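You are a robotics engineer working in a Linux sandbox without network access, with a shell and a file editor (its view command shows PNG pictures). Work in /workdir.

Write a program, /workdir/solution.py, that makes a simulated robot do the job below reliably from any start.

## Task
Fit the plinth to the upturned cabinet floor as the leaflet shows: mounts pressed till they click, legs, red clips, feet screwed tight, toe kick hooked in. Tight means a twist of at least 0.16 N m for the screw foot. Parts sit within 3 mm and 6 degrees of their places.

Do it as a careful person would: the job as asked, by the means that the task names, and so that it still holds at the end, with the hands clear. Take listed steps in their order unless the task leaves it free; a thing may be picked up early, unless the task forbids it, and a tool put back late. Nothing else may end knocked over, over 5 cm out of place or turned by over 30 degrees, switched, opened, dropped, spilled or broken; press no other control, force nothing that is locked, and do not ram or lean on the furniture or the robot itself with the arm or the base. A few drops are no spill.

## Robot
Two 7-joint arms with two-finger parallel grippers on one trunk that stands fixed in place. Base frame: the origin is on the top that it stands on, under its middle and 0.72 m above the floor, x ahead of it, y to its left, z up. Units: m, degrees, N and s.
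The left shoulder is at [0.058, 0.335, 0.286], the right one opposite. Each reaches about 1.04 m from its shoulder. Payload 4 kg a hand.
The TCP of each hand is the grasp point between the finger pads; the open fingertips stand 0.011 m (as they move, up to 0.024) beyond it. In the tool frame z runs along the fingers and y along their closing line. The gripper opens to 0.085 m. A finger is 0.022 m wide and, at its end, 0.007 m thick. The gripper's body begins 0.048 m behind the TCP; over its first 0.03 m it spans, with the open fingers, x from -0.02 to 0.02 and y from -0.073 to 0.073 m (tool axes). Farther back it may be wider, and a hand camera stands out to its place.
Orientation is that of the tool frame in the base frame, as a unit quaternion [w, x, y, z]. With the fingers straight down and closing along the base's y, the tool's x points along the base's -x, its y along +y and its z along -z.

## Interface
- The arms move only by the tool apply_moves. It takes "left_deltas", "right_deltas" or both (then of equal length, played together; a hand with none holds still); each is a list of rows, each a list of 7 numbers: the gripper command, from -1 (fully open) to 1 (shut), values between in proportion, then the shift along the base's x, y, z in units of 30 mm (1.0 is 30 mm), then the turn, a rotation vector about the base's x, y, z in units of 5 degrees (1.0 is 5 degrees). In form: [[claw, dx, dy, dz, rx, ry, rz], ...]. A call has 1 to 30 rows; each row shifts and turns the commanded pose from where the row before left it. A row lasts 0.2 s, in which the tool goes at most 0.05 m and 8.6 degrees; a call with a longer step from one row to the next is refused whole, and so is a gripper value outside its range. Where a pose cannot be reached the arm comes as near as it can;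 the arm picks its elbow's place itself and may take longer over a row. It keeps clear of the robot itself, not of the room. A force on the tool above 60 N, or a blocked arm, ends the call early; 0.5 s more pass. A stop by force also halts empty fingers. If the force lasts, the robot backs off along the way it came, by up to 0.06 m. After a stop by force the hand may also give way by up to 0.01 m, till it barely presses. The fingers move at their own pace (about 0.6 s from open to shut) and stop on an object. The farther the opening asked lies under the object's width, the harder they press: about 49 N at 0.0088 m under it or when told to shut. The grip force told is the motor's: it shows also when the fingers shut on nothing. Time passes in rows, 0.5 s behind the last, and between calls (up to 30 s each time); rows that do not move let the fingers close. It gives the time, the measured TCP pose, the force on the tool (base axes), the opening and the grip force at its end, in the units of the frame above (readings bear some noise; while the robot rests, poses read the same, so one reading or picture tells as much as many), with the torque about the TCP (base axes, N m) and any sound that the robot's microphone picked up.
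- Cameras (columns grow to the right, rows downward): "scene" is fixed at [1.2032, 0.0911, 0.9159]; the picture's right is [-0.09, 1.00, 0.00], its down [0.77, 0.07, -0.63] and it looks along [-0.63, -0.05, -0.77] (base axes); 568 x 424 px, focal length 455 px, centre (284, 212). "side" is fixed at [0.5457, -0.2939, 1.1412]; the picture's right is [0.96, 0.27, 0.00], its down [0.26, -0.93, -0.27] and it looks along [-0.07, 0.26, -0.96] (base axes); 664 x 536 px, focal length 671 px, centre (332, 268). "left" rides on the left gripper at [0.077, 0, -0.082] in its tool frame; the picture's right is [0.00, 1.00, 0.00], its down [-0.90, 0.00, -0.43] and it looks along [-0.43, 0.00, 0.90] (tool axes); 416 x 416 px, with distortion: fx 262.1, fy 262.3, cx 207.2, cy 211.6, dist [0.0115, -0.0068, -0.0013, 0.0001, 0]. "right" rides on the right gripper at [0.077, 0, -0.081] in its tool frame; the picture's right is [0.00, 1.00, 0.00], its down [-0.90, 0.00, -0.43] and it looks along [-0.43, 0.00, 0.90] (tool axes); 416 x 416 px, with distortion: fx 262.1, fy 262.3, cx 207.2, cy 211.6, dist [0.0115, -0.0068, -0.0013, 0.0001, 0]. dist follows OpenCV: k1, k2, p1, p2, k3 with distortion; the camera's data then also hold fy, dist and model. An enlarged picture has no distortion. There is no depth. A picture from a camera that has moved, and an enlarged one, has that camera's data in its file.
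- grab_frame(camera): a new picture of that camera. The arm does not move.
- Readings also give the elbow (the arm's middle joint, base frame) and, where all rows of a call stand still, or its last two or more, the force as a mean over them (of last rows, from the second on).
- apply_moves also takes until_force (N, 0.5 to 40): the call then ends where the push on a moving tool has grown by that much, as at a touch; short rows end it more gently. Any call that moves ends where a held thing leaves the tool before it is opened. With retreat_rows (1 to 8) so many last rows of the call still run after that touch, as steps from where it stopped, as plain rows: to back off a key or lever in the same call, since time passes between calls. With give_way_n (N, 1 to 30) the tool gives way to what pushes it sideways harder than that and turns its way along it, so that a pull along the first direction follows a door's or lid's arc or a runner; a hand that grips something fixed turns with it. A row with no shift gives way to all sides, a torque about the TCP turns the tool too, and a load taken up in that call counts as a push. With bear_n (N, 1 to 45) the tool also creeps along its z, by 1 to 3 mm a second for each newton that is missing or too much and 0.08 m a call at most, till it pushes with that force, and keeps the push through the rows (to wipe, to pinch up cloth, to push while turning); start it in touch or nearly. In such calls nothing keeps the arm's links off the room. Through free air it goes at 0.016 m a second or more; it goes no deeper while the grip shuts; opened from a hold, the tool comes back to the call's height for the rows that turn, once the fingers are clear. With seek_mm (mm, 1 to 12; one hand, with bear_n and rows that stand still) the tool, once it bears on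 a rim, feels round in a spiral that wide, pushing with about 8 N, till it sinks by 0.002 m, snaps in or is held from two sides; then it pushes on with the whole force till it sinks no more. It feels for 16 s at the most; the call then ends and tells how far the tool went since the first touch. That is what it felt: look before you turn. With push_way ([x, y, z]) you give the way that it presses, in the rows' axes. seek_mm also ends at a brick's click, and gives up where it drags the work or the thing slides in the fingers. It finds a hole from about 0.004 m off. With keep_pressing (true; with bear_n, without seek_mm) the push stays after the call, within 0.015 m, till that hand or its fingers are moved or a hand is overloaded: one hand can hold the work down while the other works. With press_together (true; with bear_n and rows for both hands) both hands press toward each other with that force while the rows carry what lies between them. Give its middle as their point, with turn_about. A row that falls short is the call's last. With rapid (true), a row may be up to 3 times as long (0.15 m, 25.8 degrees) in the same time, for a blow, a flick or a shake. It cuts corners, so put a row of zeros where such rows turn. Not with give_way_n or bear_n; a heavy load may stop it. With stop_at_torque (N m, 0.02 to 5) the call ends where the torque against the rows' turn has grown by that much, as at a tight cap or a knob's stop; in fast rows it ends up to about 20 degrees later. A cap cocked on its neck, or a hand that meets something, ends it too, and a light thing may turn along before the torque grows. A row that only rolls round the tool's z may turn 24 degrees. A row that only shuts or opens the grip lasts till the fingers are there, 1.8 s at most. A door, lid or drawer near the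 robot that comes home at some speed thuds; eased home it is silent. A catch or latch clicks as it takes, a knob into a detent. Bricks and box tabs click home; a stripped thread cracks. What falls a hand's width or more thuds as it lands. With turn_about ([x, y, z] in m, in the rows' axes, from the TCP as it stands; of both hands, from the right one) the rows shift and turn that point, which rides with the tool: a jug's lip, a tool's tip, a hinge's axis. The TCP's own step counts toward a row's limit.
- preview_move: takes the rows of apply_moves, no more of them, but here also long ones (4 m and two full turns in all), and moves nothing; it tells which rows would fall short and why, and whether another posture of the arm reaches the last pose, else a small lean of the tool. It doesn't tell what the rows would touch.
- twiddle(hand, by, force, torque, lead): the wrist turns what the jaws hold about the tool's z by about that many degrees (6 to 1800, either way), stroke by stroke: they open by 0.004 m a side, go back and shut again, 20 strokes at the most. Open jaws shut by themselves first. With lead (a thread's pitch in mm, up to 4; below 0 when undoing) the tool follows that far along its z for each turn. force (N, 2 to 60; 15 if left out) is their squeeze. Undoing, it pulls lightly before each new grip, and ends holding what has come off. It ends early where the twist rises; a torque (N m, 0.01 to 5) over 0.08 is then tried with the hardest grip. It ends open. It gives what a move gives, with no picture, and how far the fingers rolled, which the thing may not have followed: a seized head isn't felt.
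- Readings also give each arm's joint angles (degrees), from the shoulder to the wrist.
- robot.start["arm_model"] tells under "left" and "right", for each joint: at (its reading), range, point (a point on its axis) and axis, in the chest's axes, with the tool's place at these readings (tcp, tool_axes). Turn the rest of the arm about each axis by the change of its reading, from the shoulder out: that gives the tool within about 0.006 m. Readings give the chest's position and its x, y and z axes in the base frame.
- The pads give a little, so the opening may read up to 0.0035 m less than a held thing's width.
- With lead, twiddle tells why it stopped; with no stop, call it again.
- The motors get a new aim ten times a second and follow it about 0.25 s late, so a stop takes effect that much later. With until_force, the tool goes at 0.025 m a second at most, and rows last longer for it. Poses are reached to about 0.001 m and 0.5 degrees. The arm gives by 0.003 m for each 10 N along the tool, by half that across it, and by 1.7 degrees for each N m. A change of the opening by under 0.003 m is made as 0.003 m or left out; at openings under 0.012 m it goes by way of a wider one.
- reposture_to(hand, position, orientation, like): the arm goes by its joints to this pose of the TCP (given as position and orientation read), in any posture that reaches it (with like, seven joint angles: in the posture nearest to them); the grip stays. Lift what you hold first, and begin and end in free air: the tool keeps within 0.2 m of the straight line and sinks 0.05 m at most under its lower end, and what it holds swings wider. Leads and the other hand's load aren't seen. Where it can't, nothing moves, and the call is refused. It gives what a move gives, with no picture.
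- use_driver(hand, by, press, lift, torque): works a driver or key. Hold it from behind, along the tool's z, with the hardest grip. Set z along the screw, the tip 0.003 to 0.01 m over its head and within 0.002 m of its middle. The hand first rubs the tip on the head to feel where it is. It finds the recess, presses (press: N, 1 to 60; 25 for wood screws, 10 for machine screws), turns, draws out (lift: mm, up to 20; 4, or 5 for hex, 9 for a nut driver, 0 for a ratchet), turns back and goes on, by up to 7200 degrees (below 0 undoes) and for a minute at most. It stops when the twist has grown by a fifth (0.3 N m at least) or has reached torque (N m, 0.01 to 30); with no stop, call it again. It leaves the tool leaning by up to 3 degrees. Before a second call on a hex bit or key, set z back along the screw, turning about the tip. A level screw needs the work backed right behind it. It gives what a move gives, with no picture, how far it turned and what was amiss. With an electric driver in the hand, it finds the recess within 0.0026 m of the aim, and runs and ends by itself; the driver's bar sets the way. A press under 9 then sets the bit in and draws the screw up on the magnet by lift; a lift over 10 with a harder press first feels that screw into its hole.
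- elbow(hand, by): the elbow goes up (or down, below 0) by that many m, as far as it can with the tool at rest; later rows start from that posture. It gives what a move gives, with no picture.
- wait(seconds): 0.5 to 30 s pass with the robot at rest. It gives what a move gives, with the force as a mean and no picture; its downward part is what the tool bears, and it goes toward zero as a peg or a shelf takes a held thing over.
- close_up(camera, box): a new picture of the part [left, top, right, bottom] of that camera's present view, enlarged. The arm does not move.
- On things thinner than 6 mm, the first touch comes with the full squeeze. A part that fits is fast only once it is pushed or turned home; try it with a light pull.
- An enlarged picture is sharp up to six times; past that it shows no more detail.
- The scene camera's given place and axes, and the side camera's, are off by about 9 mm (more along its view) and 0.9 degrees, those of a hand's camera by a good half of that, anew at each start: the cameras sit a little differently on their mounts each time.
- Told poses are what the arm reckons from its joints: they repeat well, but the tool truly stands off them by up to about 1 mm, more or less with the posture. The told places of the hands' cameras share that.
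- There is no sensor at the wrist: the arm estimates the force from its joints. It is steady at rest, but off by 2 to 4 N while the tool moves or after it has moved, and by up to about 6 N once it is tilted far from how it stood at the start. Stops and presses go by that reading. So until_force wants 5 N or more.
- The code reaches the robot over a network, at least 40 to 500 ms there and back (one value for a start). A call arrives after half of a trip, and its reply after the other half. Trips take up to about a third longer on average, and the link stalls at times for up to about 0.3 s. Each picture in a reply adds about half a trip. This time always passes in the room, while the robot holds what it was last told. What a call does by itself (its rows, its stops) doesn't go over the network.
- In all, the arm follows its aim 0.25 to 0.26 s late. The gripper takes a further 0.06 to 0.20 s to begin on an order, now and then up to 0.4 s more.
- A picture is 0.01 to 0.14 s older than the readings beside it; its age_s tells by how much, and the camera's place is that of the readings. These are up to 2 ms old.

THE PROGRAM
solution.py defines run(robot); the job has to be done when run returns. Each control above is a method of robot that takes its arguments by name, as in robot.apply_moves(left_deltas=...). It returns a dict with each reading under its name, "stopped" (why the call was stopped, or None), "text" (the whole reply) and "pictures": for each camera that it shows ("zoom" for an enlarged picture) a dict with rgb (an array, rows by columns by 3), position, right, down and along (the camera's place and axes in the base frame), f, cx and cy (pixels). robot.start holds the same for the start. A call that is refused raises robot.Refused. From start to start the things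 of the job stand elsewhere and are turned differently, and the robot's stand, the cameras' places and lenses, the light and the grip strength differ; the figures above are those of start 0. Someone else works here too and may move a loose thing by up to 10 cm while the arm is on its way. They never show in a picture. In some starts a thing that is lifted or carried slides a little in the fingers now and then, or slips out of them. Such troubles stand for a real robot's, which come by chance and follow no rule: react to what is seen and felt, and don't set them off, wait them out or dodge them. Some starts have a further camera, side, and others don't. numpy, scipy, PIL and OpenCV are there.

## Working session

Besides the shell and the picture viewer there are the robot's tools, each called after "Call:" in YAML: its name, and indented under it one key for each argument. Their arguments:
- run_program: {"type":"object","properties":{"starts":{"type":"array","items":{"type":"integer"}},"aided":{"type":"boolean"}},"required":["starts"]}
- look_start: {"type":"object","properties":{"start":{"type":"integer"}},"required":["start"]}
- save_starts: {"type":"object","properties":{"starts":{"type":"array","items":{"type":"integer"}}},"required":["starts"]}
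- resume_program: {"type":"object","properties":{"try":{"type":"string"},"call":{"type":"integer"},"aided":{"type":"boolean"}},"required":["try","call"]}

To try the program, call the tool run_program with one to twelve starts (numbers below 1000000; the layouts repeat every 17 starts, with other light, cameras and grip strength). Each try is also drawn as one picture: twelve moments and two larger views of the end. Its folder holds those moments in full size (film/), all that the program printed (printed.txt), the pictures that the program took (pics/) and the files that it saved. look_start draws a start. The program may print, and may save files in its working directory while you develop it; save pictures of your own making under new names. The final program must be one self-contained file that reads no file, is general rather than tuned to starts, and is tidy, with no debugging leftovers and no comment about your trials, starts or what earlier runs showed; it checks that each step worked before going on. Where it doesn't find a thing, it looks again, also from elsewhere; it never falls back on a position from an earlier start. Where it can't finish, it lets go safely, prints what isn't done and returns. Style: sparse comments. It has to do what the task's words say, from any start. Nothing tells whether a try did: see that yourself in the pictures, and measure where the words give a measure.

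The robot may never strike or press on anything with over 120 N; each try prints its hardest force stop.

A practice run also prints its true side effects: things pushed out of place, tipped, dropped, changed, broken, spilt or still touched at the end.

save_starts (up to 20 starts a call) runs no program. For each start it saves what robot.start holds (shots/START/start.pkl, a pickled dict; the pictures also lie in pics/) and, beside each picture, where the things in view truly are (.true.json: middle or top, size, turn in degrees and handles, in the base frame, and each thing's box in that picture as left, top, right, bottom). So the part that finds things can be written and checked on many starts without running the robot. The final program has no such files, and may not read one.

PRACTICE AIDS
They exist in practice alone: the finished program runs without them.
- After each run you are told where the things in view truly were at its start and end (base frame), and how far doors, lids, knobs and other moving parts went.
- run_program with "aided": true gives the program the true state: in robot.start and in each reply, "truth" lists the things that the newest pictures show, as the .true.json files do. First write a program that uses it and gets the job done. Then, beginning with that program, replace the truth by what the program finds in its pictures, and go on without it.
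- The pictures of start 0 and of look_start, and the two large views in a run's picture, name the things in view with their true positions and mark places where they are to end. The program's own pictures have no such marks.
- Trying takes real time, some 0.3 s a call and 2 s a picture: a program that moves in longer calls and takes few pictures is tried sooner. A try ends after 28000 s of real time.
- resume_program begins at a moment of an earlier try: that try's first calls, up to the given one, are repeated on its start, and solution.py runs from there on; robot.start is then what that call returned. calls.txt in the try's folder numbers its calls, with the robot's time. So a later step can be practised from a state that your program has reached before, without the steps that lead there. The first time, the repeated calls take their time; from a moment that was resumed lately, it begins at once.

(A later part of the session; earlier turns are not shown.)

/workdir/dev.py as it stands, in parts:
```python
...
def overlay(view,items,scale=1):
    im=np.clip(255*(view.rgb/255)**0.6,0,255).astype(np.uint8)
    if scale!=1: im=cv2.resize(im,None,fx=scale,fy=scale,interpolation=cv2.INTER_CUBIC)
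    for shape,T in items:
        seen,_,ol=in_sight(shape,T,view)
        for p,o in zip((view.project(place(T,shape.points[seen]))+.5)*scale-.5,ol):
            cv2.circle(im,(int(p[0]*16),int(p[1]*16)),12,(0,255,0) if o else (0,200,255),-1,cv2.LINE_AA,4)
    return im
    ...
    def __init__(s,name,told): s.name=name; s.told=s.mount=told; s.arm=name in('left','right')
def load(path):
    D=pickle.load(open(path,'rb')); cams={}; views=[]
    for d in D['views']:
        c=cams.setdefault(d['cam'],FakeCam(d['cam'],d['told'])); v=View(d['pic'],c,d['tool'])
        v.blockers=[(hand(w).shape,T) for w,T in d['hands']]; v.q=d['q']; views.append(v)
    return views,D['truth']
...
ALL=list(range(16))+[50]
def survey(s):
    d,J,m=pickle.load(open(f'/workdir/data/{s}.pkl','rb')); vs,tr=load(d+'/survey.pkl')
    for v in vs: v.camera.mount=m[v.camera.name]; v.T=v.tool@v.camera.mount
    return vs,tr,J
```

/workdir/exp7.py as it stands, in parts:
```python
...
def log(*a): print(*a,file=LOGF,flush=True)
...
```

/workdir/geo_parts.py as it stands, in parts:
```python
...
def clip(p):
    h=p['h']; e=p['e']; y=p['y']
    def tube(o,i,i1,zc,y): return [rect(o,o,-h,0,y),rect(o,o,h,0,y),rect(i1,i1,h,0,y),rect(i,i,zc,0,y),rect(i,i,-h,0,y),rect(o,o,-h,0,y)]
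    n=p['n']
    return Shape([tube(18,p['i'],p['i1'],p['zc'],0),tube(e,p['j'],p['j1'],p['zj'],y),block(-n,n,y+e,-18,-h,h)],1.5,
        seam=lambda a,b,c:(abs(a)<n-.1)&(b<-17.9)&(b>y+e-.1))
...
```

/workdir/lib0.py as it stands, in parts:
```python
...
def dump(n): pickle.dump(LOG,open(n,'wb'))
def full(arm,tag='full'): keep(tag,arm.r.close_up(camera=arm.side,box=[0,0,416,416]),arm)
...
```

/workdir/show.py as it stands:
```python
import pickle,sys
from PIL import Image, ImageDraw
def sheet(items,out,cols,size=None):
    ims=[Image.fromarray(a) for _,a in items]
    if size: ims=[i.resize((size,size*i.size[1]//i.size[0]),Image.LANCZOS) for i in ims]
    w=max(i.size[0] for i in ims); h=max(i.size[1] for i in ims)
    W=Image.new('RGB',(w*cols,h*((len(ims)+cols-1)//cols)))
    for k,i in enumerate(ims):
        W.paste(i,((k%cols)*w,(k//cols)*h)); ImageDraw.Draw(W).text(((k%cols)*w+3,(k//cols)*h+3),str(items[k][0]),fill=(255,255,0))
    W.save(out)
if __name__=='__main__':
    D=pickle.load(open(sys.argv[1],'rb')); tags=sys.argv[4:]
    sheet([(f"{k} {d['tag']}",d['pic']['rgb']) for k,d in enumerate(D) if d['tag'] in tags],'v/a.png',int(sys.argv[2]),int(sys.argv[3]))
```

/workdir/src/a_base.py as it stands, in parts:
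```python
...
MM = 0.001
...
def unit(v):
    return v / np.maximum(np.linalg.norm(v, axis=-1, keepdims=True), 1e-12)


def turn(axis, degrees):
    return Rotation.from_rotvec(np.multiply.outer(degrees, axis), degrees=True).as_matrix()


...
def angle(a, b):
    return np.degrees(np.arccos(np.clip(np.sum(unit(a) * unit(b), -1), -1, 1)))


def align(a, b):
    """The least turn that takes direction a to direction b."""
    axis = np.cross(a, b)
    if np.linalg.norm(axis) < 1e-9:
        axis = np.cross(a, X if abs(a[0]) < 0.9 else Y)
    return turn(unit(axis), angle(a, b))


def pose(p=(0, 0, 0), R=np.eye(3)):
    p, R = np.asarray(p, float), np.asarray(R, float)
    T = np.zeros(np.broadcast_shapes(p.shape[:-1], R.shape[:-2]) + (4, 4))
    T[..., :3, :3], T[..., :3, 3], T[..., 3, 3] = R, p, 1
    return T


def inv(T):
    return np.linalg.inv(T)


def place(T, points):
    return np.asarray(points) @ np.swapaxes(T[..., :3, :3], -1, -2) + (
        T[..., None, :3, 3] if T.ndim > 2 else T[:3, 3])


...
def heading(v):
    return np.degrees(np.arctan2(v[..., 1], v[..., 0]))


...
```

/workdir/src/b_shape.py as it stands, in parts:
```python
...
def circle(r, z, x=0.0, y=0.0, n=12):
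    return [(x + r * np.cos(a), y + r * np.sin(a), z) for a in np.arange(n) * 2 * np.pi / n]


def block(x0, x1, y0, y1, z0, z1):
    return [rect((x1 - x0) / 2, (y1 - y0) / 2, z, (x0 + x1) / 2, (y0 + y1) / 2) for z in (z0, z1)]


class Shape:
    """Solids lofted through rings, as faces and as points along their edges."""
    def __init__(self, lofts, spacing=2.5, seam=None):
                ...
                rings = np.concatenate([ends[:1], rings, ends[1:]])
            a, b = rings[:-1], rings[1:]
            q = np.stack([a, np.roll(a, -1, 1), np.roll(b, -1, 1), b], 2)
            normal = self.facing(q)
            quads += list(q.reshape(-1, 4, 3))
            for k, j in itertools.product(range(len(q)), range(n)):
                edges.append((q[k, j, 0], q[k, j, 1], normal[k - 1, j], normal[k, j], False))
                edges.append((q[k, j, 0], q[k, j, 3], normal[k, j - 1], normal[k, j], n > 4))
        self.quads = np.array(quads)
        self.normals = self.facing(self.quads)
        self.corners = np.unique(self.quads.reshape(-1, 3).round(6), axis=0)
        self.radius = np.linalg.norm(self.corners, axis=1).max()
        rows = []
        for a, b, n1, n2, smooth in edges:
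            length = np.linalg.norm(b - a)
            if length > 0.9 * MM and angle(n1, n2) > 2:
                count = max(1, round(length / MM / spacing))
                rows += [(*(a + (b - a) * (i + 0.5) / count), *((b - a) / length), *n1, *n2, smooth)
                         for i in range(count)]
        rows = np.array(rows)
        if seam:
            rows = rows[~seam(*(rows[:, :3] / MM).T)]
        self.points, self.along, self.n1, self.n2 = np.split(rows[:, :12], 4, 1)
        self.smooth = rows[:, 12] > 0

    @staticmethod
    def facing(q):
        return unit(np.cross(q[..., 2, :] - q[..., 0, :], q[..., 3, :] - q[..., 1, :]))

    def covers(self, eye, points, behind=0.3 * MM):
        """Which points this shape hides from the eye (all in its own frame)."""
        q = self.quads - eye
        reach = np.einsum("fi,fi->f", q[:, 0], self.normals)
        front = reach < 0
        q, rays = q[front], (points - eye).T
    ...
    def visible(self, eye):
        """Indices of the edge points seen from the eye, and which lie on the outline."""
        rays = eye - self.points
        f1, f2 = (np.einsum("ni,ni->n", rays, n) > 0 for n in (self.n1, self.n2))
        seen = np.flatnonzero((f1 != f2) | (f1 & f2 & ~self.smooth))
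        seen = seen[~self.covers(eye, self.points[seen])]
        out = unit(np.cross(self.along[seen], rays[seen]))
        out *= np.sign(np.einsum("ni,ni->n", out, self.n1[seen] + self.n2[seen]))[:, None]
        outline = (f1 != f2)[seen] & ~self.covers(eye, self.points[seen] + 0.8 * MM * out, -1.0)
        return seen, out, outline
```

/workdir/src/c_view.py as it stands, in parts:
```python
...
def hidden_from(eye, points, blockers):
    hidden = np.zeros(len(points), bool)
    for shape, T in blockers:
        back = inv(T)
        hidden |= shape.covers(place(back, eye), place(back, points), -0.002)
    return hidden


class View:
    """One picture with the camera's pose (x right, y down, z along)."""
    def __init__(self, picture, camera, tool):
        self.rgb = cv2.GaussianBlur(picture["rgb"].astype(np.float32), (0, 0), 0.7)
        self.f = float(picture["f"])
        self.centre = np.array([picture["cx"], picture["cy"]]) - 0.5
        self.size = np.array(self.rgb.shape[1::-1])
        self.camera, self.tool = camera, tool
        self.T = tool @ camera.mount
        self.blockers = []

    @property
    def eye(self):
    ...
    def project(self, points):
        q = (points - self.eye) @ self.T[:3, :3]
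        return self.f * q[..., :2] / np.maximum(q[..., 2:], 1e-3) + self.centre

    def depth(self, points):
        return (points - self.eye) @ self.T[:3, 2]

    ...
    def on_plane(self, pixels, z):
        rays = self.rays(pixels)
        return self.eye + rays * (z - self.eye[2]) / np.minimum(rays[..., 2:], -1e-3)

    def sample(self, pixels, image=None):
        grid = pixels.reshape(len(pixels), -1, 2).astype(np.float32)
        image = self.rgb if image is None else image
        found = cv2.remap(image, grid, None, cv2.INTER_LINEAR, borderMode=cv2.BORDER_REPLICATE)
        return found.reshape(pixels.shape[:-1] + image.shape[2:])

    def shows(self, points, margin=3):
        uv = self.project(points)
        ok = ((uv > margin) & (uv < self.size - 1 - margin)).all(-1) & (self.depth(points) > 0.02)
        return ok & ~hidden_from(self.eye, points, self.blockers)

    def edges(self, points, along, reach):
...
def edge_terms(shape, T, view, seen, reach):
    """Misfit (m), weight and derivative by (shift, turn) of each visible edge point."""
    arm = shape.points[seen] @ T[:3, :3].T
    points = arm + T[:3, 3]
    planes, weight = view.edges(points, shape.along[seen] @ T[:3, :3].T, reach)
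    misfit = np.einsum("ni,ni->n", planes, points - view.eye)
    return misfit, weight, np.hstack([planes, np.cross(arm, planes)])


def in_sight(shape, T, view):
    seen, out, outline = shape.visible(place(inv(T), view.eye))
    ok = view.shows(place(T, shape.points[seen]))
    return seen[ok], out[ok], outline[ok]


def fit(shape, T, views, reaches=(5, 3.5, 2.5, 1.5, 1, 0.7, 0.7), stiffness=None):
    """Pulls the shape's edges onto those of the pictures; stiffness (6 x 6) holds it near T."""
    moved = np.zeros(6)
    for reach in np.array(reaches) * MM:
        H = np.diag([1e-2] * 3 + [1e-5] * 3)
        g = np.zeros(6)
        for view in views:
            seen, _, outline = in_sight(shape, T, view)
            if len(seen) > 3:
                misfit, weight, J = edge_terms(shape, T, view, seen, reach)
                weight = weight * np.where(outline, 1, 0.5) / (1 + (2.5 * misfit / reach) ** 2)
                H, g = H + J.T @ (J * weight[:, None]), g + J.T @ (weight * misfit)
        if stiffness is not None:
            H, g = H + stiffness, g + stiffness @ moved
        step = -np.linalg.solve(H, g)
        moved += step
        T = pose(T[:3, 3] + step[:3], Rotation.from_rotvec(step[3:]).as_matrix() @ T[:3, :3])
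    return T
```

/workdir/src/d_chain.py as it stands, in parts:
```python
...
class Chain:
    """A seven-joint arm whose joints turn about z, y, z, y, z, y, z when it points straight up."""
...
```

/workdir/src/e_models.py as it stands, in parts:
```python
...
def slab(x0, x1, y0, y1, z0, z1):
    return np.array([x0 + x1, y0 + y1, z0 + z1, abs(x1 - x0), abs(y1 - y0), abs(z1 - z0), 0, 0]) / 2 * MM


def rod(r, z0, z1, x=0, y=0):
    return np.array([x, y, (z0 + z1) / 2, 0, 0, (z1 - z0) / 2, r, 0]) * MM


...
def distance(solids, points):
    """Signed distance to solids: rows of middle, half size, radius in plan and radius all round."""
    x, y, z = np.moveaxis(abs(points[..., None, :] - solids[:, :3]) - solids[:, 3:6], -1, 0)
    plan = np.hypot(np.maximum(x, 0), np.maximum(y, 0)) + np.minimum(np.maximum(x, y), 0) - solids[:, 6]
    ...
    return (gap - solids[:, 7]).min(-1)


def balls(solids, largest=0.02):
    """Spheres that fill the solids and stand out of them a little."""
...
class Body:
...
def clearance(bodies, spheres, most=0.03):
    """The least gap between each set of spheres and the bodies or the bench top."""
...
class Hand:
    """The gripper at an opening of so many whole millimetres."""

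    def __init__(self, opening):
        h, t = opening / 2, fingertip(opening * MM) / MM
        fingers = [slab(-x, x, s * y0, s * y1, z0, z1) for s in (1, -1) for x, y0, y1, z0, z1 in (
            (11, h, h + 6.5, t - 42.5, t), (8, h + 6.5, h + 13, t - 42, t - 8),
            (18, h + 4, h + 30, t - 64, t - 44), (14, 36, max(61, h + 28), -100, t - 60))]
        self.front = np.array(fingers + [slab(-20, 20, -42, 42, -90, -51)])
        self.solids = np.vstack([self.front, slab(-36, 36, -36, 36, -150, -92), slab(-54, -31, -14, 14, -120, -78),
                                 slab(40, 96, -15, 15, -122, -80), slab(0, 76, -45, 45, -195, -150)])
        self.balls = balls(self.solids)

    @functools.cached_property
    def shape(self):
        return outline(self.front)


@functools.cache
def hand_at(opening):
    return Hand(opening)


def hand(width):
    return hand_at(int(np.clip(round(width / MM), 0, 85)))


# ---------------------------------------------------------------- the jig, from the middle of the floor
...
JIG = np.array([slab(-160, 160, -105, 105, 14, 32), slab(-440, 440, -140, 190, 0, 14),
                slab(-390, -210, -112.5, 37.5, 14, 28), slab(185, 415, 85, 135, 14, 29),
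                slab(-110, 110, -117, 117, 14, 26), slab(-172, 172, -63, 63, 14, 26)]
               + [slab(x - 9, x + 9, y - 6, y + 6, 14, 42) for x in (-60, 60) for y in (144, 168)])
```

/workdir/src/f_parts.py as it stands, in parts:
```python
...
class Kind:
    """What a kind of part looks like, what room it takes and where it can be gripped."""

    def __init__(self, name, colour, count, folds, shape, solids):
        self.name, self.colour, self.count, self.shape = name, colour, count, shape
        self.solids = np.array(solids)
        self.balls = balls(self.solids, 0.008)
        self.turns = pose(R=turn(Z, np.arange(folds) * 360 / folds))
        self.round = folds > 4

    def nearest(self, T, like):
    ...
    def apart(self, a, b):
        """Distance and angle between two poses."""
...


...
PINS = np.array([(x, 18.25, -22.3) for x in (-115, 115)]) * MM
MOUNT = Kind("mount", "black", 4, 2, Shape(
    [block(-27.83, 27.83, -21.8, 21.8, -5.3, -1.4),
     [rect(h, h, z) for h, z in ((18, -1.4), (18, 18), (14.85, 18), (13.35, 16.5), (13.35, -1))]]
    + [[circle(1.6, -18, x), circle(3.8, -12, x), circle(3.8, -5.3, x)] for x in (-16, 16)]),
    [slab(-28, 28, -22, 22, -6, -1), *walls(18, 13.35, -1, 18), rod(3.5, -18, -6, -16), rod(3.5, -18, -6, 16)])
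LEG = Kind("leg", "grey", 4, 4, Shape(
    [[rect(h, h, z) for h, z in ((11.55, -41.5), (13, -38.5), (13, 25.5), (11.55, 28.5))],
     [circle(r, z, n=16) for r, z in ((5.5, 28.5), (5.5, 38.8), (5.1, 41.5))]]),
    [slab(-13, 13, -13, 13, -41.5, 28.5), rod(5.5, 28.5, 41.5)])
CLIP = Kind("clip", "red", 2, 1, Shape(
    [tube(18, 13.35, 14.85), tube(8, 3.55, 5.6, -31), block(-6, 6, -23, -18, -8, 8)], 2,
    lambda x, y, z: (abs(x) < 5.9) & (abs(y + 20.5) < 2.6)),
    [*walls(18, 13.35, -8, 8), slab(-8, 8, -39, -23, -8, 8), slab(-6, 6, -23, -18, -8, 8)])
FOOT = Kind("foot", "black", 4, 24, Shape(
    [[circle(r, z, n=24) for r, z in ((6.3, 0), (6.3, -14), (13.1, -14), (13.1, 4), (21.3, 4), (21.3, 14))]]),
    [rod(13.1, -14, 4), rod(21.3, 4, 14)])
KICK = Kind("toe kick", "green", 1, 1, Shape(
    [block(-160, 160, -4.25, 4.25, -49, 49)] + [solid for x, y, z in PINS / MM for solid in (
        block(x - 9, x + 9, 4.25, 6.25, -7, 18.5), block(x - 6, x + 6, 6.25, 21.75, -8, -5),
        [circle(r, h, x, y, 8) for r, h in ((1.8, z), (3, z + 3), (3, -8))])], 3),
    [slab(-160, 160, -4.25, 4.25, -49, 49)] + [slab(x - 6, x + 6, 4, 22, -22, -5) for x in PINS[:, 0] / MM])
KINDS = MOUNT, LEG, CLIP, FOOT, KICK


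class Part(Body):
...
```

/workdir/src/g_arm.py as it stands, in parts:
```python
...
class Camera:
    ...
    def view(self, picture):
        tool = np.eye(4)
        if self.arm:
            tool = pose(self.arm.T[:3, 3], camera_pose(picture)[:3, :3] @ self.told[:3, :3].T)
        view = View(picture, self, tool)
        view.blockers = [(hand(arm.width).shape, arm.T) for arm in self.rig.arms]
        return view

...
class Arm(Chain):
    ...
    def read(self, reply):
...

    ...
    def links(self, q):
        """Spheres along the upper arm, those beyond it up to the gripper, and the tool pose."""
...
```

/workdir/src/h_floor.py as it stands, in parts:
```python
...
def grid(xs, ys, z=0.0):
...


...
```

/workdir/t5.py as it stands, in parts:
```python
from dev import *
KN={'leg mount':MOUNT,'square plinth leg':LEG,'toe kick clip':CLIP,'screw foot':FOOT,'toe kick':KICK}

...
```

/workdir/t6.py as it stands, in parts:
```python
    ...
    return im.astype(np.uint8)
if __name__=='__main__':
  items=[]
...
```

View /workdir/v/a.png

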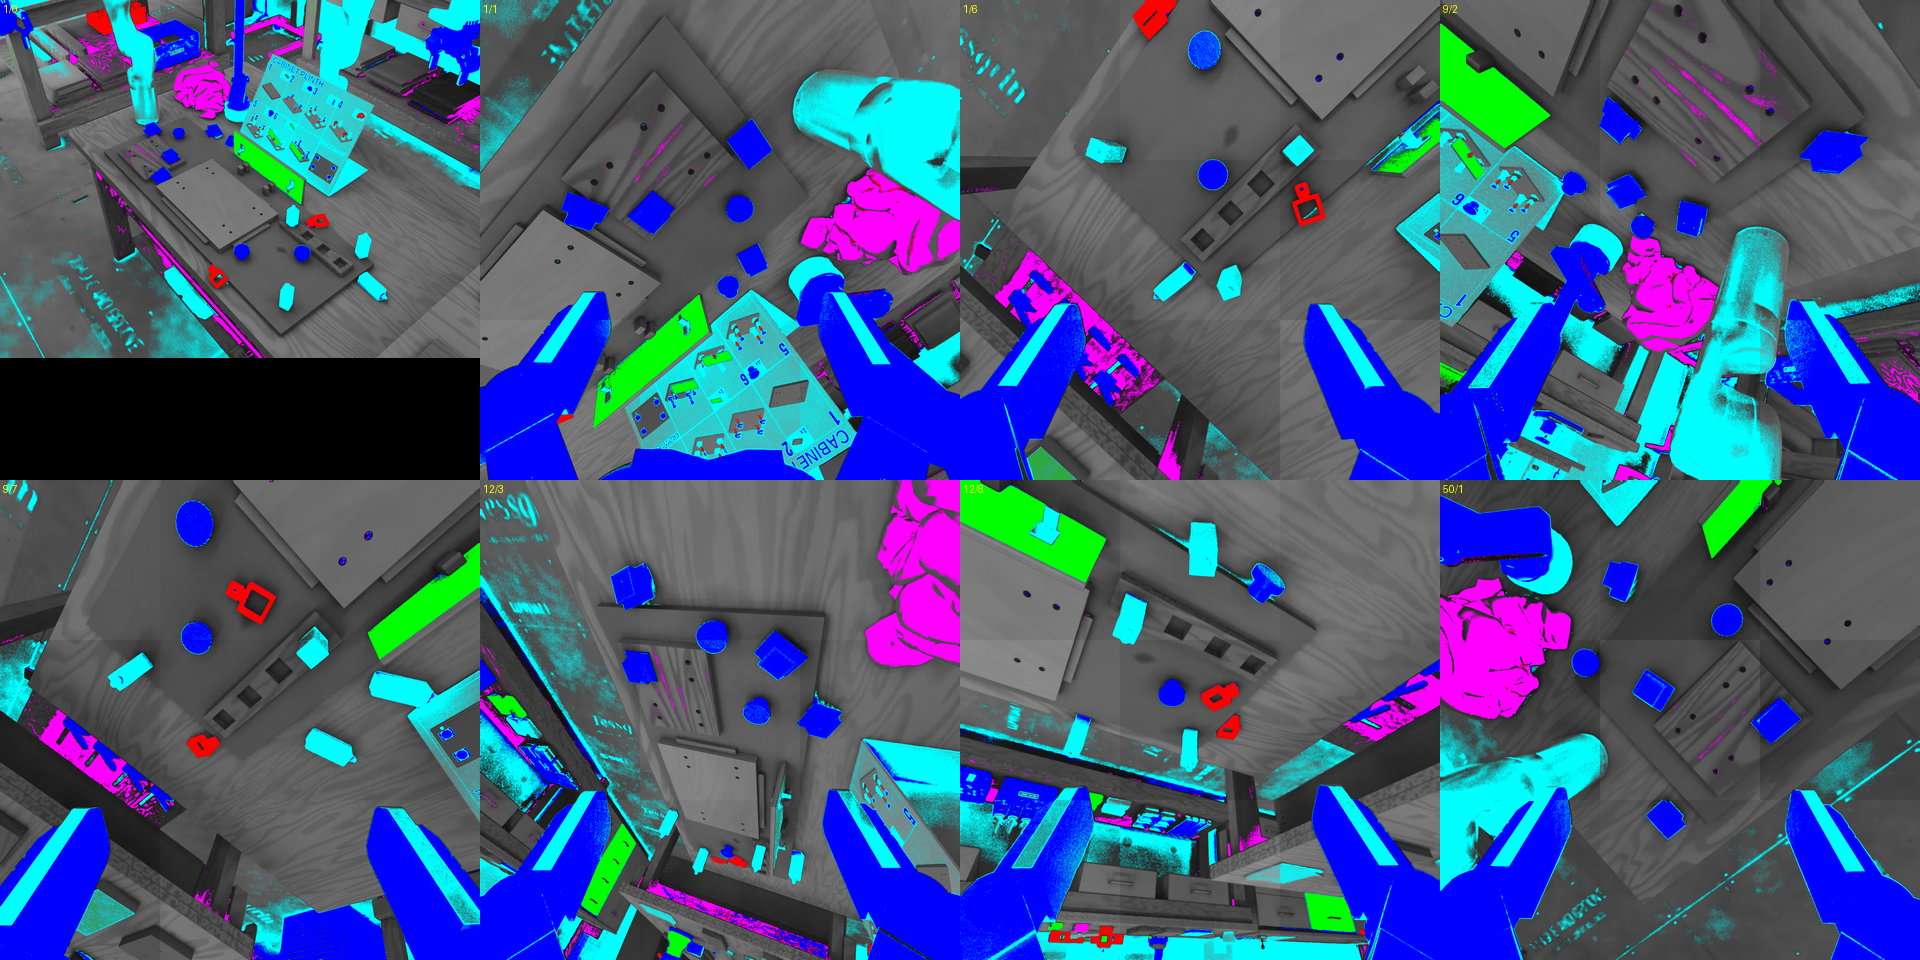

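```bash
cd /workdir; python3 - <<'E'
import re
def sub(f,a,b,n=1):
    s=open(f).read(); assert s.count(a)>=1,(f,a); open(f,'w').write(s.replace(a,b) if n==0 else s.replace(a,b,n))
sub('src/b_shape.py','''    @staticmethod
    def facing(q):''','''    @functools.cached_property
    def skin(self):
        """Points spread over the faces, each with its share of the face as a vector."""
        points, areas = [], []
        for a, b, c, d in self.quads:
            spans = max(np.linalg.norm(b - a), np.linalg.norm(c - d)), np.linalg.norm(d - a)
            s, t = (v.reshape(-1, 1) for v in np.meshgrid(*[
                (np.arange(n) + 0.5) / n for n in np.ceil(np.array(spans) / self.spacing + 1e-6)]))
            points.append((1 - t) * (a + s * (b - a)) + t * (d + s * (c - d)))
            areas.append(np.cross((1 - t) * (b - a) + t * (c - d), (1 - s) * (d - a) + s * (c - b)) / len(s))
        return np.concatenate(points), np.concatenate(areas)

    @staticmethod
    def facing(q):''')
sub('src/b_shape.py','''        self.quads = np.array(quads)
''','''        self.quads, self.spacing = np.array(quads), spacing * MM
''')
sub('src/c_view.py','''    hidden = np.zeros(len(points), bool)
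    for shape, T in blockers:
        back = inv(T)
        hidden |= shape.covers(place(back, eye), place(back, points), -0.002)
    return hidden
''','''    hidden = np.zeros(len(points), bool)
    rays = unit(points - eye)
    for shape, T in blockers:
        way = T[:3, 3] - eye
        if len(rays) and (rays @ way).max() ** 2 > way @ way - shape.radius ** 2:
            hidden |= shape.covers(-way @ T[:3, :3], (points - T[:3, 3]) @ T[:3, :3], -0.002)
    return hidden
''')
sub('src/c_view.py','''        self.blockers = []

''','''        self.hands, self.links = [], np.zeros((0, 4))

''')
sub('src/c_view.py','''    def shows(self, points, margin=3):
        uv = self.project(points)
        ok = ((uv > margin) & (uv < self.size - 1 - margin)).all(-1) & (self.depth(points) > 0.02)
        return ok & ~hidden_from(self.eye, points, self.blockers)
''','''    def frames(self, points):
        uv = self.project(points)
        return ((uv > 3) & (uv < self.size - 4)).all(-1) & (self.depth(points) > 0.02)

    def shows(self, points, blockers=()):
        return self.frames(points) & ~hidden_from(self.eye, points, [*self.hands, *blockers])

    def paint(self, image, shape, T, value):
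        """Fills the shape's outline."""
        quads = place(T, shape.quads.reshape(-1, 3)).reshape(-1, 4, 3)
        for quad in quads[self.depth(quads).min(1) > 0.004]:
            corners = np.clip(self.project(quad), -3e4, 3e4)
            cv2.fillConvexPoly(image, (corners * 16).astype(np.int32), value, shift=4)

    @functools.cached_property
    def colours(self):
        """For each colour, how surely (0 to 255) each pixel has it, going by the jig's board."""
        r, g, b = np.moveaxis(np.log(self.rgb + 4) - self.camera.board, -1, 0)
        light, warm, purple = (r + g + b) / 3, r - b, r - 2 * g + b

        def ramp(value, width):
            return np.clip(0.5 + value / width, 0, 1)

        plain = ramp(0.24 - abs(purple - 0.13) + 0.4 * np.maximum(-1 - light, 0), 0.1)
        maps = {"black": plain * ramp(np.minimum(-0.25, -1.38 - 1.85 * warm) - light, 0.25),
                "grey": plain * ramp(-0.385 - 0.22 * light - warm, 0.08) * ramp(light + 1.5 + 1.75 * warm, 0.25),
                "white": plain * ramp(-0.39 - warm, 0.06) * ramp(light + 0.3, 0.2),
                "red": ramp(purple - 0.43, 0.15) * ramp(warm, 0.2),
                "green": ramp(-0.12 - purple, 0.1) * ramp(-0.2 - warm, 0.1),
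                "orange": ramp(warm - 0.42, 0.1) * ramp(0.42 - purple, 0.1)}
        return {name: (255 * share).astype(np.uint8) for name, share in maps.items()}
''')
sub('src/c_view.py','''def in_sight(shape, T, view):
    seen, out, outline = shape.visible(place(inv(T), view.eye))
    ok = view.shows(place(T, shape.points[seen]))
    return seen[ok], out[ok], outline[ok]


def fit(shape, T, views, reaches=(5, 3.5, 2.5, 1.5, 1, 0.7, 0.7), stiffness=None):''','''def in_sight(shape, T, view, blockers=()):
    seen, outline = shape.visible(place(inv(T), view.eye))
    ok = view.shows(place(T, shape.points[seen]), blockers)
    return seen[ok], outline[ok]


def fit(shape, T, views, blockers=(), reaches=(5, 3.5, 2.5, 1.5, 1, 0.7, 0.7), stiffness=None):''')
sub('src/c_view.py',"seen, _, outline = in_sight(shape, T, view)","seen, outline = in_sight(shape, T, view, blockers)")
sub('src/b_shape.py',"return seen, out, outline","return seen, outline")
sub('src/g_arm.py','''        view.blockers = [(hand(arm.width).shape, arm.T) for arm in self.rig.arms]
''','''        view.hands = [(hand(arm.width).shape, arm.T) for arm in self.rig.arms]
        view.links = np.vstack([spheres for arm in self.rig.arms for spheres in arm.links(arm.q)[:2]])
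''')
sub('dev.py',"v.blockers=[(hand(w).shape,T) for w,T in d['hands']];","v.hands=[(hand(w).shape,T) for w,T in d['hands']]; v.links=np.vstack([x for c,q in zip(CH,d['q']) for x in Arm.links(c,q)[:2]]);")
sub('dev.py',"def load(path):","CH=[Chain([.06,.33,.2858]),Chain([.06,-.33,.2858])]\ndef load(path):")
sub('dev.py',"seen,_,ol=in_sight","seen,ol=in_sight")
sub('src/f_parts.py','''    def __init__(self, name, colour, count, folds, shape, solids):
        self.name, self.colour, self.count, self.shape = name, colour, count, shape
        self.solids = np.array(solids)
        self.balls = balls(self.solids, 0.008)
        self.turns = pose(R=turn(Z, np.arange(folds) * 360 / folds))
        self.round = folds > 4
''','''    def __init__(self, name, colour, folds, shape, solids, rests=None, bare=None):
        self.name, self.colour, self.shape = name, colour, shape
        self.solids = np.array(solids)
        self.balls = balls(self.solids, max(0.008, shape.radius / 12))
        self.turns = pose(R=turn(Z, np.arange(folds) * 360 / folds))
        self.round = folds > 4
        self.grain = max(0.003, shape.radius / 16)
        self.signs = np.where(bare(*shape.skin[0].T / MM), -1, 1) if bare else np.ones(len(shape.skin[0]))
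        if rests is None:
            k = np.arange(200)
            ups = turn(Z, 137.508 * k) @ turn(Y, np.degrees(np.arccos(1 - k / 99.5)))
            self.attitudes = (ups[:, None] @ turn(Z, np.arange(0, 360 / folds, 15))).reshape(-1, 3, 3)
        else:
            self.attitudes = (turn(Z, np.arange(0, 360, 4))[:, None] @ turn(X, rests)).reshape(-1, 3, 3)
''')
s=open('src/f_parts.py').read()
s=s.replace('"black", 4, 2,','"black", 2,').replace('"grey", 4, 4,','"grey", 4,').replace('"red", 2, 1,','"red", 1,').replace('"black", 4, 24,','"black", 24,').replace('"green", 1, 1,','"green", 1,')
s=s.replace('''(3, -8))])], 3),''','''(3, -8))])], 5),''').replace('''for x in PINS[:, 0] / MM])
KINDS = MOUNT, LEG, CLIP, FOOT, KICK
''','''for x in PINS[:, 0] / MM],
    (0, 90, 180, 270), lambda x, y, z: abs(abs(y) - 4.25) > 0.01)
LEAFLET = Kind("leaflet", "white", 1, Shape([block(-210, 210, 0, 2, -148.5, 148.5)], 10),
               [slab(-212, 212, -2, 50, -150, 150)], (-26.8,))
''')
open('src/f_parts.py','w').write(s)
E
cat > src/i_find.py <<'E'
# ---------------------------------------------------------------- finding things by their colour and outline

def support(jig, points):
    """The height of the jig or the bench under each point."""
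    over = (abs(place(inv(jig), points)[..., None, :2] - JIG[:, :2]) < JIG[:, 3:5]).all(-1)
    return (over * (JIG[:, 2] + JIG[:, 5])).max(-1)


def balance(views, jig):
    """Notes for each camera how the jig's brown board looks in it."""
    points = place(jig, grid(np.arange(-0.43, 0.43, 0.01), np.arange(-0.13, 0.15, 0.01), 0.014).reshape(-1, 3))
    points = points[support(jig, points) < 0.015]
    for camera in {view.camera for view in views}:
        colours = [view.sample(view.project(points))[view.shows(points)] for view in views if view.camera is camera]
        camera.board = np.median(np.log(np.concatenate(colours) + 4), 0)


class Search:
    """Views in which the known things are masked, so that what is left of a colour is a part."""

    def __init__(self, views, jig, known):
        self.views, self.jig = views, jig
        self.ground = Body(JIG, jig, JIG_SHAPE)
        self.known, self.clear, self.plain = [], {}, {}
        for view in views:
            self.clear[view] = np.full(view.size[::-1], 255, np.uint8)
            u, v = (np.arange(0, n, 4) + 1.5 for n in view.size)
            under = place(inv(jig), view.on_plane(grid(u, v)[..., :2], 0))[..., :2]
            bench = ((under > BENCH[0]) & (under < BENCH[1])).all(-1)
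            self.plain[view] = cv2.resize(np.where(bench, 255, 50).astype(np.uint8), tuple(view.size))
            for shape, T in view.hands:
                self.mask(view, shape, T, 0.003)
            for *centre, r in view.links[view.depth(view.links[:, :3]) > 0.1]:
                cv2.circle(self.clear[view], view.project(np.array(centre)).astype(int),
                           int(r * view.f / view.depth(np.array(centre))), 0, -1)
        for body in known:
            self.add(body)

    def mask(self, view, shape, T, rim):
        covered = np.zeros_like(self.clear[view])
        view.paint(covered, shape, T, 1)
        side = 1 + 2 * round(rim * view.f / max(view.depth(T[:3, 3]), 0.1))
        self.clear[view][cv2.dilate(covered, np.ones((side, side))) > 0] = 0

    def add(self, body):
        self.known.append(body)
        for view in self.views:
            self.mask(view, body.shape, body.T, 0.001 if isinstance(body, Part) else 0.003)

    @property
    def blockers(self):
        return [(body.shape, body.T) for body in self.known + [self.ground]]

    def evidence(self, view, colour, points):
        """For and against the colour at each point (1 to -1), and how well the view can tell."""
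        uv = view.project(points)
        clear = view.sample(uv, self.clear[view]) / 255 * view.frames(points)
        votes = view.sample(uv, view.colours[colour]) / 127.5 - 1
        return clear * np.where(votes > 0, votes * view.sample(uv, self.plain[view]) / 255, votes), clear

    def seed(self, kind, heights, low, high, spent):
        """The place between two corners where most views agree on the kind's colour, or None."""
        flat = place(self.jig, grid(*[np.arange(a, b, kind.grain) for a, b in zip(low, high)]))
        best = (0.3, None)
        for height in heights:
            points = flat + (support(self.jig, flat) + height)[..., None] * Z
            votes, clear = np.moveaxis([self.evidence(view, kind.colour, points) for view in self.views], 1, 0)
            agreed = np.clip((votes.sum(0) + np.minimum(votes, 0).sum(0) - 0.9) / (clear.sum(0) / 2 + 0.1), 0, 1)
            for point in spent:
                agreed[np.linalg.norm(points - point, axis=-1) < 0.7 * kind.shape.radius] = 0
            for body in self.known:
                agreed[agreed > 0] *= distance(body.solids, place(inv(body.T), points[agreed > 0])) > 0.003
            agreed = cv2.GaussianBlur(agreed, (0, 0), 3) * (2 if kind in (CLIP, KICK, LEAFLET) else 1)
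            best = max(best, (agreed.max(), points.reshape(-1, 3)[agreed.argmax()]), key=lambda option: option[0])
        return best[1]

    def guesses(self, kind, middle, count, reach=9):
        """The poses near the middle whose outlines best cover the colour in all views."""
        steps = np.arange(-reach, reach + 1)
        moves = np.array(list(itertools.product(steps, repeat=3)))
        moves = moves[np.linalg.norm(moves, axis=1) <= reach]
        half = int(1.1 * kind.shape.radius / kind.grain) + 1
        side, total = 2 * half + 1, 0.0
        skin = (kind.shape.skin[0] / kind.grain).astype(np.float32)
        fine = (np.arange(3 * (side + 2 * reach)) - 1) / 3 - half - reach
        for view in self.views:
            R = align(Z, middle - view.eye)
            votes, clear = self.evidence(view, kind.colour, middle + kind.grain * grid(fine, fine) @ R.T)
            if clear.mean() < 0.05:
                continue
            patch = cv2.resize((votes - 0.05 * (1 - clear)).astype(np.float32), (side + 2 * reach,) * 2,
                               interpolation=cv2.INTER_AREA)
            windows = np.lib.stride_tricks.sliding_window_view(patch, (side, side)).reshape(-1, side * side)
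            x, y, z = np.moveaxis((R.T @ kind.attitudes).astype(np.float32) @ skin.T, 1, 0)
            scale = 1 / (1 + z * np.float32(kind.grain / np.linalg.norm(middle - view.eye)))
            u, v = (np.clip(w * scale + (half + 0.5), 0, side - 1).astype(np.int32) for w in (x, y))
            outlines = np.zeros((len(u), side * side), np.float32)
            np.put_along_axis(outlines, v * side + u, 1, 1)
            du, dv = np.round(moves @ R[:, :2]).astype(int).T + reach
            total = total + (outlines @ windows.T)[:, dv * len(steps) + du]
        if np.isscalar(total):
            return []
        lowest = (kind.attitudes[:, 2] @ kind.shape.corners.T).min(1)[:, None] + middle[2] + kind.grain * moves[:, 2]
        total[lowest < -1.5 * kind.grain] = -np.inf
        found = []
        for k in np.argsort(-total.max(1))[:400]:
            T = pose(middle + kind.grain * moves[total[k].argmax()], kind.attitudes[k])
            if total[k].max() > 0.6 * total.max() and len(found) < count and all(
                    kind.apart(T, other)[1] > 28 for other in found):
                found.append(T)
        return found

    def judge(self, kind, T):
        """Merit of a pose, the shares of its colour and outline that are there, and the views' worth."""
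        shape, (points, areas) = kind.shape, kind.shape.skin
        gain = seen = worth = edges = rim = rim_found = 0.0
        for view in self.views:
            eye = place(inv(T), view.eye)
            shown = np.maximum(np.einsum("ni,ni->n", unit(eye - points), areas), 0)
            shown[shown > 0] *= ~shape.covers(eye, points[shown > 0])
            votes, clear = self.evidence(view, kind.colour, place(T, points))
            open_air = shown * ~hidden_from(view.eye, place(T, points), [(JIG_SHAPE, self.jig)])
            gain, seen = gain + open_air @ (votes * kind.signs), seen + open_air @ clear
            worth += open_air @ clear / shown.sum()
            some, outline = in_sight(shape, T, view, self.blockers)
            if len(some) > 3:
                slack = kind.grain / 10 + 0.6 * view.depth(T[:3, 3]) / view.f
                misfit, weight, _ = edge_terms(shape, T, view, some, 2 * slack)
                found = weight * np.exp(-(misfit / slack) ** 2)
                edges += (found - 0.25).sum() * shape.spacing * kind.grain / 2
                rim, rim_found = rim + outline.sum(), rim_found + found[outline].sum()
        return gain + edges, gain / max(seen, 1e-9), rim_found / max(rim, 1), worth

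    def gap(self, kind, T):
        """How far a pose floats over all that could bear it, or sinks into the bench."""
        points = place(T, kind.shape.corners)
        spheres = np.column_stack([points, np.zeros(len(points))])
        return max(clearance(self.known + [self.ground], spheres), -points[:, 2].min())

    def settle(self, kind, T, reaches=(5, 3.5, 2.5, 1.5, 1, 0.7)):
        T = fit(kind.shape, T, self.views, self.blockers, np.multiply(reaches, (kind.grain / 0.003) ** 0.8))
        merit, colour, outline, worth = self.judge(kind, T)
        return merit * (1 - np.clip(self.gap(kind, T) / kind.grain - 1, 0, 5) / 10), colour, outline, worth, kind, T

    def parts(self, kinds, heights, low=BENCH[0], high=BENCH[1], most=14):
        """All parts of these kinds, which share a colour."""
        found, spent = [], []
        while len(found) < most and len(spent) < 6:
            middle = self.seed(kinds[0], heights, low, high, spent)
            if middle is None:
                break
            options = [self.settle(kind, T) for kind in kinds for T in self.guesses(kind, middle, 3 if kind.round else 7)]
            merit, colour, outline, worth, kind, T = max(options, key=lambda option: option[0], default=(0,) * 6)
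            self.trace.append((middle, sorted(options, key=lambda option: -option[0])))
            if colour > 0.5 and outline > 0.4 and worth > 0.9:
                found.append(Part(kind, T))
                self.add(found[-1])
            else:
                spent.append(middle)
        return found
E
cat >> src/e_models.py <<'E'
JIG_SHAPE = outline(JIG)
BENCH = np.array([(-640, -185), (640, 450)]) * MM
E
cat > t7.py <<'E'
from dev import *
KN={'leg mount':MOUNT,'square plinth leg':LEG,'toe kick clip':CLIP,'screw foot':FOOT,'toe kick':KICK,'plinth leaflet':LEAFLET}
CEN={CLIP:(0,-.0105,0),KICK:(0,.0087,0),LEAFLET:turn(X,26.8)@(0,.0295,0)}
def fixed():
    mast=np.array([rod(48,0,60),rod(85,60,110),rod(25,110,1200)])
    return [Body(mast,shape=outline(mast))]+[Body(c,shape=outline(c)) for c in (np.array([rod(50,0,335,60,y)]) for y in(330,-330))]
def report(s,S,found,tr,J,verbose):
    left=[t for t in tr if t['name'] in KN]; out=[]
    for p in found:
        c=place(p.T,CEN.get(p.kind,(0,0,0))); cand=[t for t in left if KN[t['name']] is p.kind]
        t=min(cand,key=lambda t:np.linalg.norm(c-t['centre']),default=None)
        o=next(o for m,o in S.trace if o and o[0][5] is p.T)
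        rival=next((x for x in o[1:] if x[4] is not p.kind or p.kind.apart(x[5],p.T)[1]>10),None)
        q=f"{p.kind.name} {(place(inv(J),c)*1e3).round()} col {o[0][1]:.2f} out {o[0][2]:.2f} w {o[0][3]:.1f} rival {rival[0]/o[0][0] if rival else 0:.2f}"
        if t is None or np.linalg.norm(c-t['centre'])>.02: out.append('EXTRA '+q); continue
        left.remove(t); e=np.linalg.norm(c-t['centre'])*1e3; dt=angle(p.T[:3,2],Z)-t['tilt']-(26.8 if p.kind is LEAFLET else 0)
        dy=0 if p.kind.round or t['tilt']>45 else (heading(p.T[:3,0])-t['yaw']+180/len(p.kind.turns))%(360/len(p.kind.turns))-180/len(p.kind.turns)
        if verbose or e>(2.5 if p.kind is not LEAFLET else 8) or abs(dt)>3 or abs(dy)>3 or o[0][1]<.65 or o[0][2]<.5: out.append(f"{q} err {e:.1f} tilt {t['tilt']} {dt:.1f} yaw {dy:.1f}")
    out+=[f"MISSED {t['name']} {(place(inv(J),t['centre'])*1e3).round()} {t['tilt']}" for t in left]
    for m,o in S.trace:
        if not any(o and o[0][5] is p.T for p in found): out.append(f"spent {(place(inv(J),m)*1e3).round()} "+(f"{o[0][4].name} {np.round(o[0][1:4],2)}" if o else ''))
    for x in out: print('  ',x)
if __name__=='__main__':
  for s in [int(a) for a in sys.argv[2:]] or ALL:
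    vs,tr,J=survey(s); balance(vs,J); t0=time.time()
    S=Search(vs,J,fixed()); S.trace=[]; found=[]
    for kinds,hs,most in (((KICK,),(.05,),1),((LEAFLET,),(.13,),1),((MOUNT,FOOT),(.016,),14),((CLIP,),(.008,),4),((LEG,),(.013,.04),6)):
        found+=S.parts(kinds,hs,most=most)
    print(s,len(found),round(time.time()-t0)); report(s,S,found,tr,J,sys.argv[1]=='v'); sys.stdout.flush()
E
python3 t7.py v 3
```

```text
3 11 44
   mount [-428.   30.   32.] col 0.91 out 0.79 w 4.8 rival 0.73 err 0.6 tilt 0 0.2 yaw 0.3
   mount [-442.  103.   23.] col 0.92 out 0.86 w 3.8 rival 0.73 err 1.2 tilt 29 -0.1 yaw 0.1
   mount [-403.  197.   23.] col 0.91 out 0.72 w 4.0 rival 0.70 err 0.5 tilt 31 2.1 yaw -0.4
   foot [-234.   92.   31.] col 0.84 out 0.47 w 6.1 rival 0.91 err 2.8 tilt 0 18.0 yaw 0.0
   foot [390. -50.  30.] col 0.88 out 0.53 w 5.2 rival 0.90 err 3.4 tilt 0 16.7 yaw 0.0
   foot [302.  19.  31.] col 0.85 out 0.42 w 6.9 rival 0.90 err 4.0 tilt 0 21.2 yaw 0.0
   mount [-227.  212.   16.] col 0.74 out 0.82 w 6.0 rival 0.63 err 0.8 tilt 30 0.2 yaw 0.3
   foot [-525.  -67.   14.] col 0.78 out 0.76 w 4.7 rival 0.73 err 0.2 tilt 180 -0.1 yaw 0.0
   clip [ 225. -156.   16.] col 0.90 out 0.76 w 7.4 rival 0.94 err 0.8 tilt 23 0.2 yaw 0.6
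   clip [301. -64.  22.] col 0.88 out 0.66 w 6.6 rival 0.92 err 1.3 tilt 0 0.1 yaw 0.7
   leg [210. 110.  72.] col 0.59 out 0.45 w 7.6 rival 0.99 err 15.8 tilt 0 1.2 yaw 0.9
   MISSED square plinth leg [360. 171.  56.] 0
   MISSED square plinth leg [282. 235.  13.] 90
   MISSED square plinth leg [408. 167.  56.] 0
   MISSED toe kick [  0. 163.  63.] 0
   MISSED plinth leaflet [ 35. 354. 133.] 0
   spent [ 67. 281. 130.] leaflet [0.38 0.2  2.74]
   spent [-160.  346.   13.] leg [0.69 0.12 3.  ]
   spent [407. 169.  54.] leg [0.59 0.14 5.34]
   spent [359. 172.  54.] leg [0.54 0.14 5.04]
   spent [-172.  316.   40.] leg [0.69 0.12 3.  ]
   spent [  2. 346.  40.] leg [0.51 0.12 4.49]
   spent [-37. 418.  13.] leg [0.45 0.07 4.47]
```

```bash
cd /workdir; cat >> dev.py <<'E'
def crops(views,items,centre,r=.06,size=230,mask=None):
    out=[]
    for k,v in enumerate(views):
        if not v.shows(np.array([centre]))[0]: continue
        c=v.project(np.array(centre)); h=r*v.f/v.depth(np.array(centre)); s=size/2/h
        A=np.array([[s,0,size/2-s*c[0]],[0,s,size/2-s*c[1]]])
        rgb=255*(v.rgb/255)**.7
        if mask is not None: rgb=rgb*(.5+.5*mask[v][...,None]/255)
        im=np.ascontiguousarray(np.clip(cv2.warpAffine(rgb,A,(size,size)),0,255).astype(np.uint8))
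        for (shape,T),col in zip(items,[(0,255,0),(255,0,255),(255,255,0)]*9):
            seen,ol=in_sight(shape,T,v)
            for p in v.project(place(T,shape.points[seen]))*s+A[:,2]: cv2.circle(im,(int(p[0]*16),int(p[1]*16)),10,col,-1,cv2.LINE_AA,4)
        out.append((k,im))
    return out
E
cat > t8.py <<'E'
from t7 import *
vs,tr,J=survey(3); balance(vs,J)
S=Search(vs,J,fixed()); S.trace=[]; out=[]
for kind,c in ((LEG,(360,171,56)),(FOOT,(305,19,28))):
    m=place(J,np.array(c)*MM); g=S.guesses(kind,m,3)
    for T in g:
        o=S.settle(kind,T); print((place(inv(J),T[:3,3])*1e3).round(),angle(T[:3,2],Z).round(),'->',(place(inv(J),o[5][:3,3])*1e3).round(),angle(o[5][:3,2],Z).round(),np.round(o[:4],3))
    out+=crops(vs,[(kind.shape,S.settle(kind,g[0])[5]),(kind.shape,g[0])],m,mask=S.clear)[:8]
sheet(out,'v/a.png',8)
E
python3 t8.py
```

```text
[385. 171.  62.] 73.0 -> [385. 171.  63.] 74.0 [0.003 0.592 0.146 5.27 ]
[379. 169.  53.] 116.0 -> [380. 169.  53.] 117.0 [0.004 0.565 0.102 5.417]
[385. 167.  62.] 73.0 -> [385. 167.  62.] 72.0 [0.003 0.569 0.141 5.381]
[303.  21.  31.] 23.0 -> [303.  21.  31.] 20.0 [0.008 0.835 0.441 6.963]
[305.  23.  34.] 123.0 -> [306.  23.  35.] 125.0 [0.007 0.864 0.316 6.905]
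[303.  17.  31.] 20.0 -> [305.  20.  28.] 2.0 [0.009 0.832 0.782 6.786]
```

View /workdir/v/a.png

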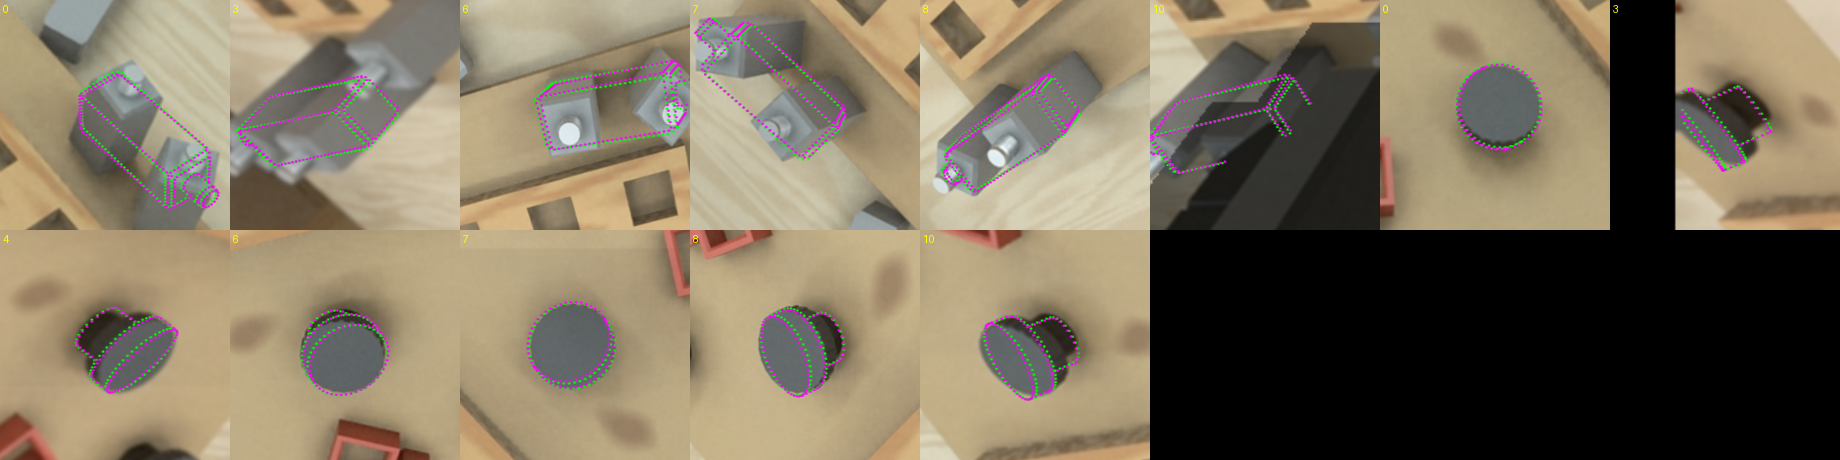

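```bash
cd /workdir; cat > t9.py <<'E'
from t7 import *
rng=np.random.default_rng(0); D={k:[] for k in('black','grey','red','green','bg')}
for s in ALL:
    vs,tr,J=survey(s); balance(vs,J); parts=[]; others=[]
    for t in tr:
        if t['name'] in KN:
            k=KN[t['name']]
            if t['tilt'] in(0,180):
                T=pose(t['centre'],turn(Z,t['yaw'])@turn(X,t['tilt']+(-26.8 if k is LEAFLET else 0)))@pose(-np.array(CEN.get(k,(0,0,0))))
                parts.append(Part(k,T))
            else: b=np.array([rod(45,-45,45)]); others.append(Body(b,pose(t['centre']),outline(b)))
    b=np.array([slab(-660,-360,200,450,0,140),slab(-260,260,260,480,0,5)]); others.append(Body(b,J,outline(b)))
    S=Search(vs,J,fixed()+others+parts); bl=S.blockers
    for v in vs:
        def col(P): return np.log(v.sample(v.project(P))+4)-v.camera.board
        for p in parts:
            if p.kind is LEAFLET or v.depth(p.T[:3,3])>(.6 if v.camera.arm else 2): continue
            pts,ar=p.shape.skin; eye=place(inv(p.T),v.eye); w=np.maximum((unit(eye-pts)*ar).sum(1),0)*(p.kind.signs>0)
            i=rng.choice(len(w),150,p=w/w.sum()); i=i[~p.shape.covers(eye,pts[i])]; P=place(p.T,pts[i])
            P=P[v.shows(P,[(b.shape,b.T) for b in S.known+[S.ground] if b is not p])]
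            m=np.zeros(v.size[::-1],np.uint8); v.paint(m,p.shape,p.T,255); m=cv2.erode(m,np.ones((5,5)))
            if len(P): P=P[v.sample(v.project(P),m)>250]
            if len(P): D[p.kind.colour].append(col(P))
            P=p.T[:3,3]*(1,1,0)+rng.normal(0,.03,(200,3))*(1,1,0)+(0,0,.01); uv=v.project(P)
            P=P[v.frames(P)&(v.sample(uv,cv2.erode(S.clear[v],np.ones((3,3))))>250)&(v.sample(uv,S.plain[v])>250)]
            if len(P): D['bg'].append(col(P))
D={k:np.concatenate(x) for k,x in D.items()}; pickle.dump(D,open('data/colours.pkl','wb'))
E
python3 t9.py; cat > t10.py <<'E'
from dev import *
D=pickle.load(open('data/colours.pkl','rb'))
def plot(f,r,names):
    im=np.zeros((640,640,3)); x0,x1,y0,y1=r
    for ch,k in enumerate(names):
        x,y=f(*D[k].T); H=np.histogram2d(y,x,160,[[y0,y1],[x0,x1]])[0][::-1]/len(x)
        im[...,ch]=np.kron(np.clip(np.log10(H/1e-5+1)/2.5,0,1),np.ones((4,4)))
    im=(im*255).astype(np.uint8)
    for x in np.arange(np.ceil(x0*4)/4,x1,.25): u=int((x-x0)/(x1-x0)*640); im[::4,u]=150; cv2.putText(im,f'{x:g}',(u,635),0,.4,(255,255,255))
    for y in np.arange(np.ceil(y0*4)/4+.25,y1,.25): u=int((y1-y)/(y1-y0)*640); im[u,::4]=150; cv2.putText(im,f'{y:g}',(0,u),0,.4,(255,255,255))
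    return str(names),im
sheet([plot(lambda r,g,b:(r-b,(r+g+b)/3),(-.9,.6,-2.5,.8),('black','bg','grey')),plot(lambda r,g,b:(r-b,r-2*g+b),(-1,.6,-.6,.6),('black','bg','grey')),plot(lambda r,g,b:(r-b,r-2*g+b),(-1.2,1.4,-.8,1.2),('red','bg','green'))],'v/a.png',3)
E
python3 t10.py
```

```text
(no output)
```

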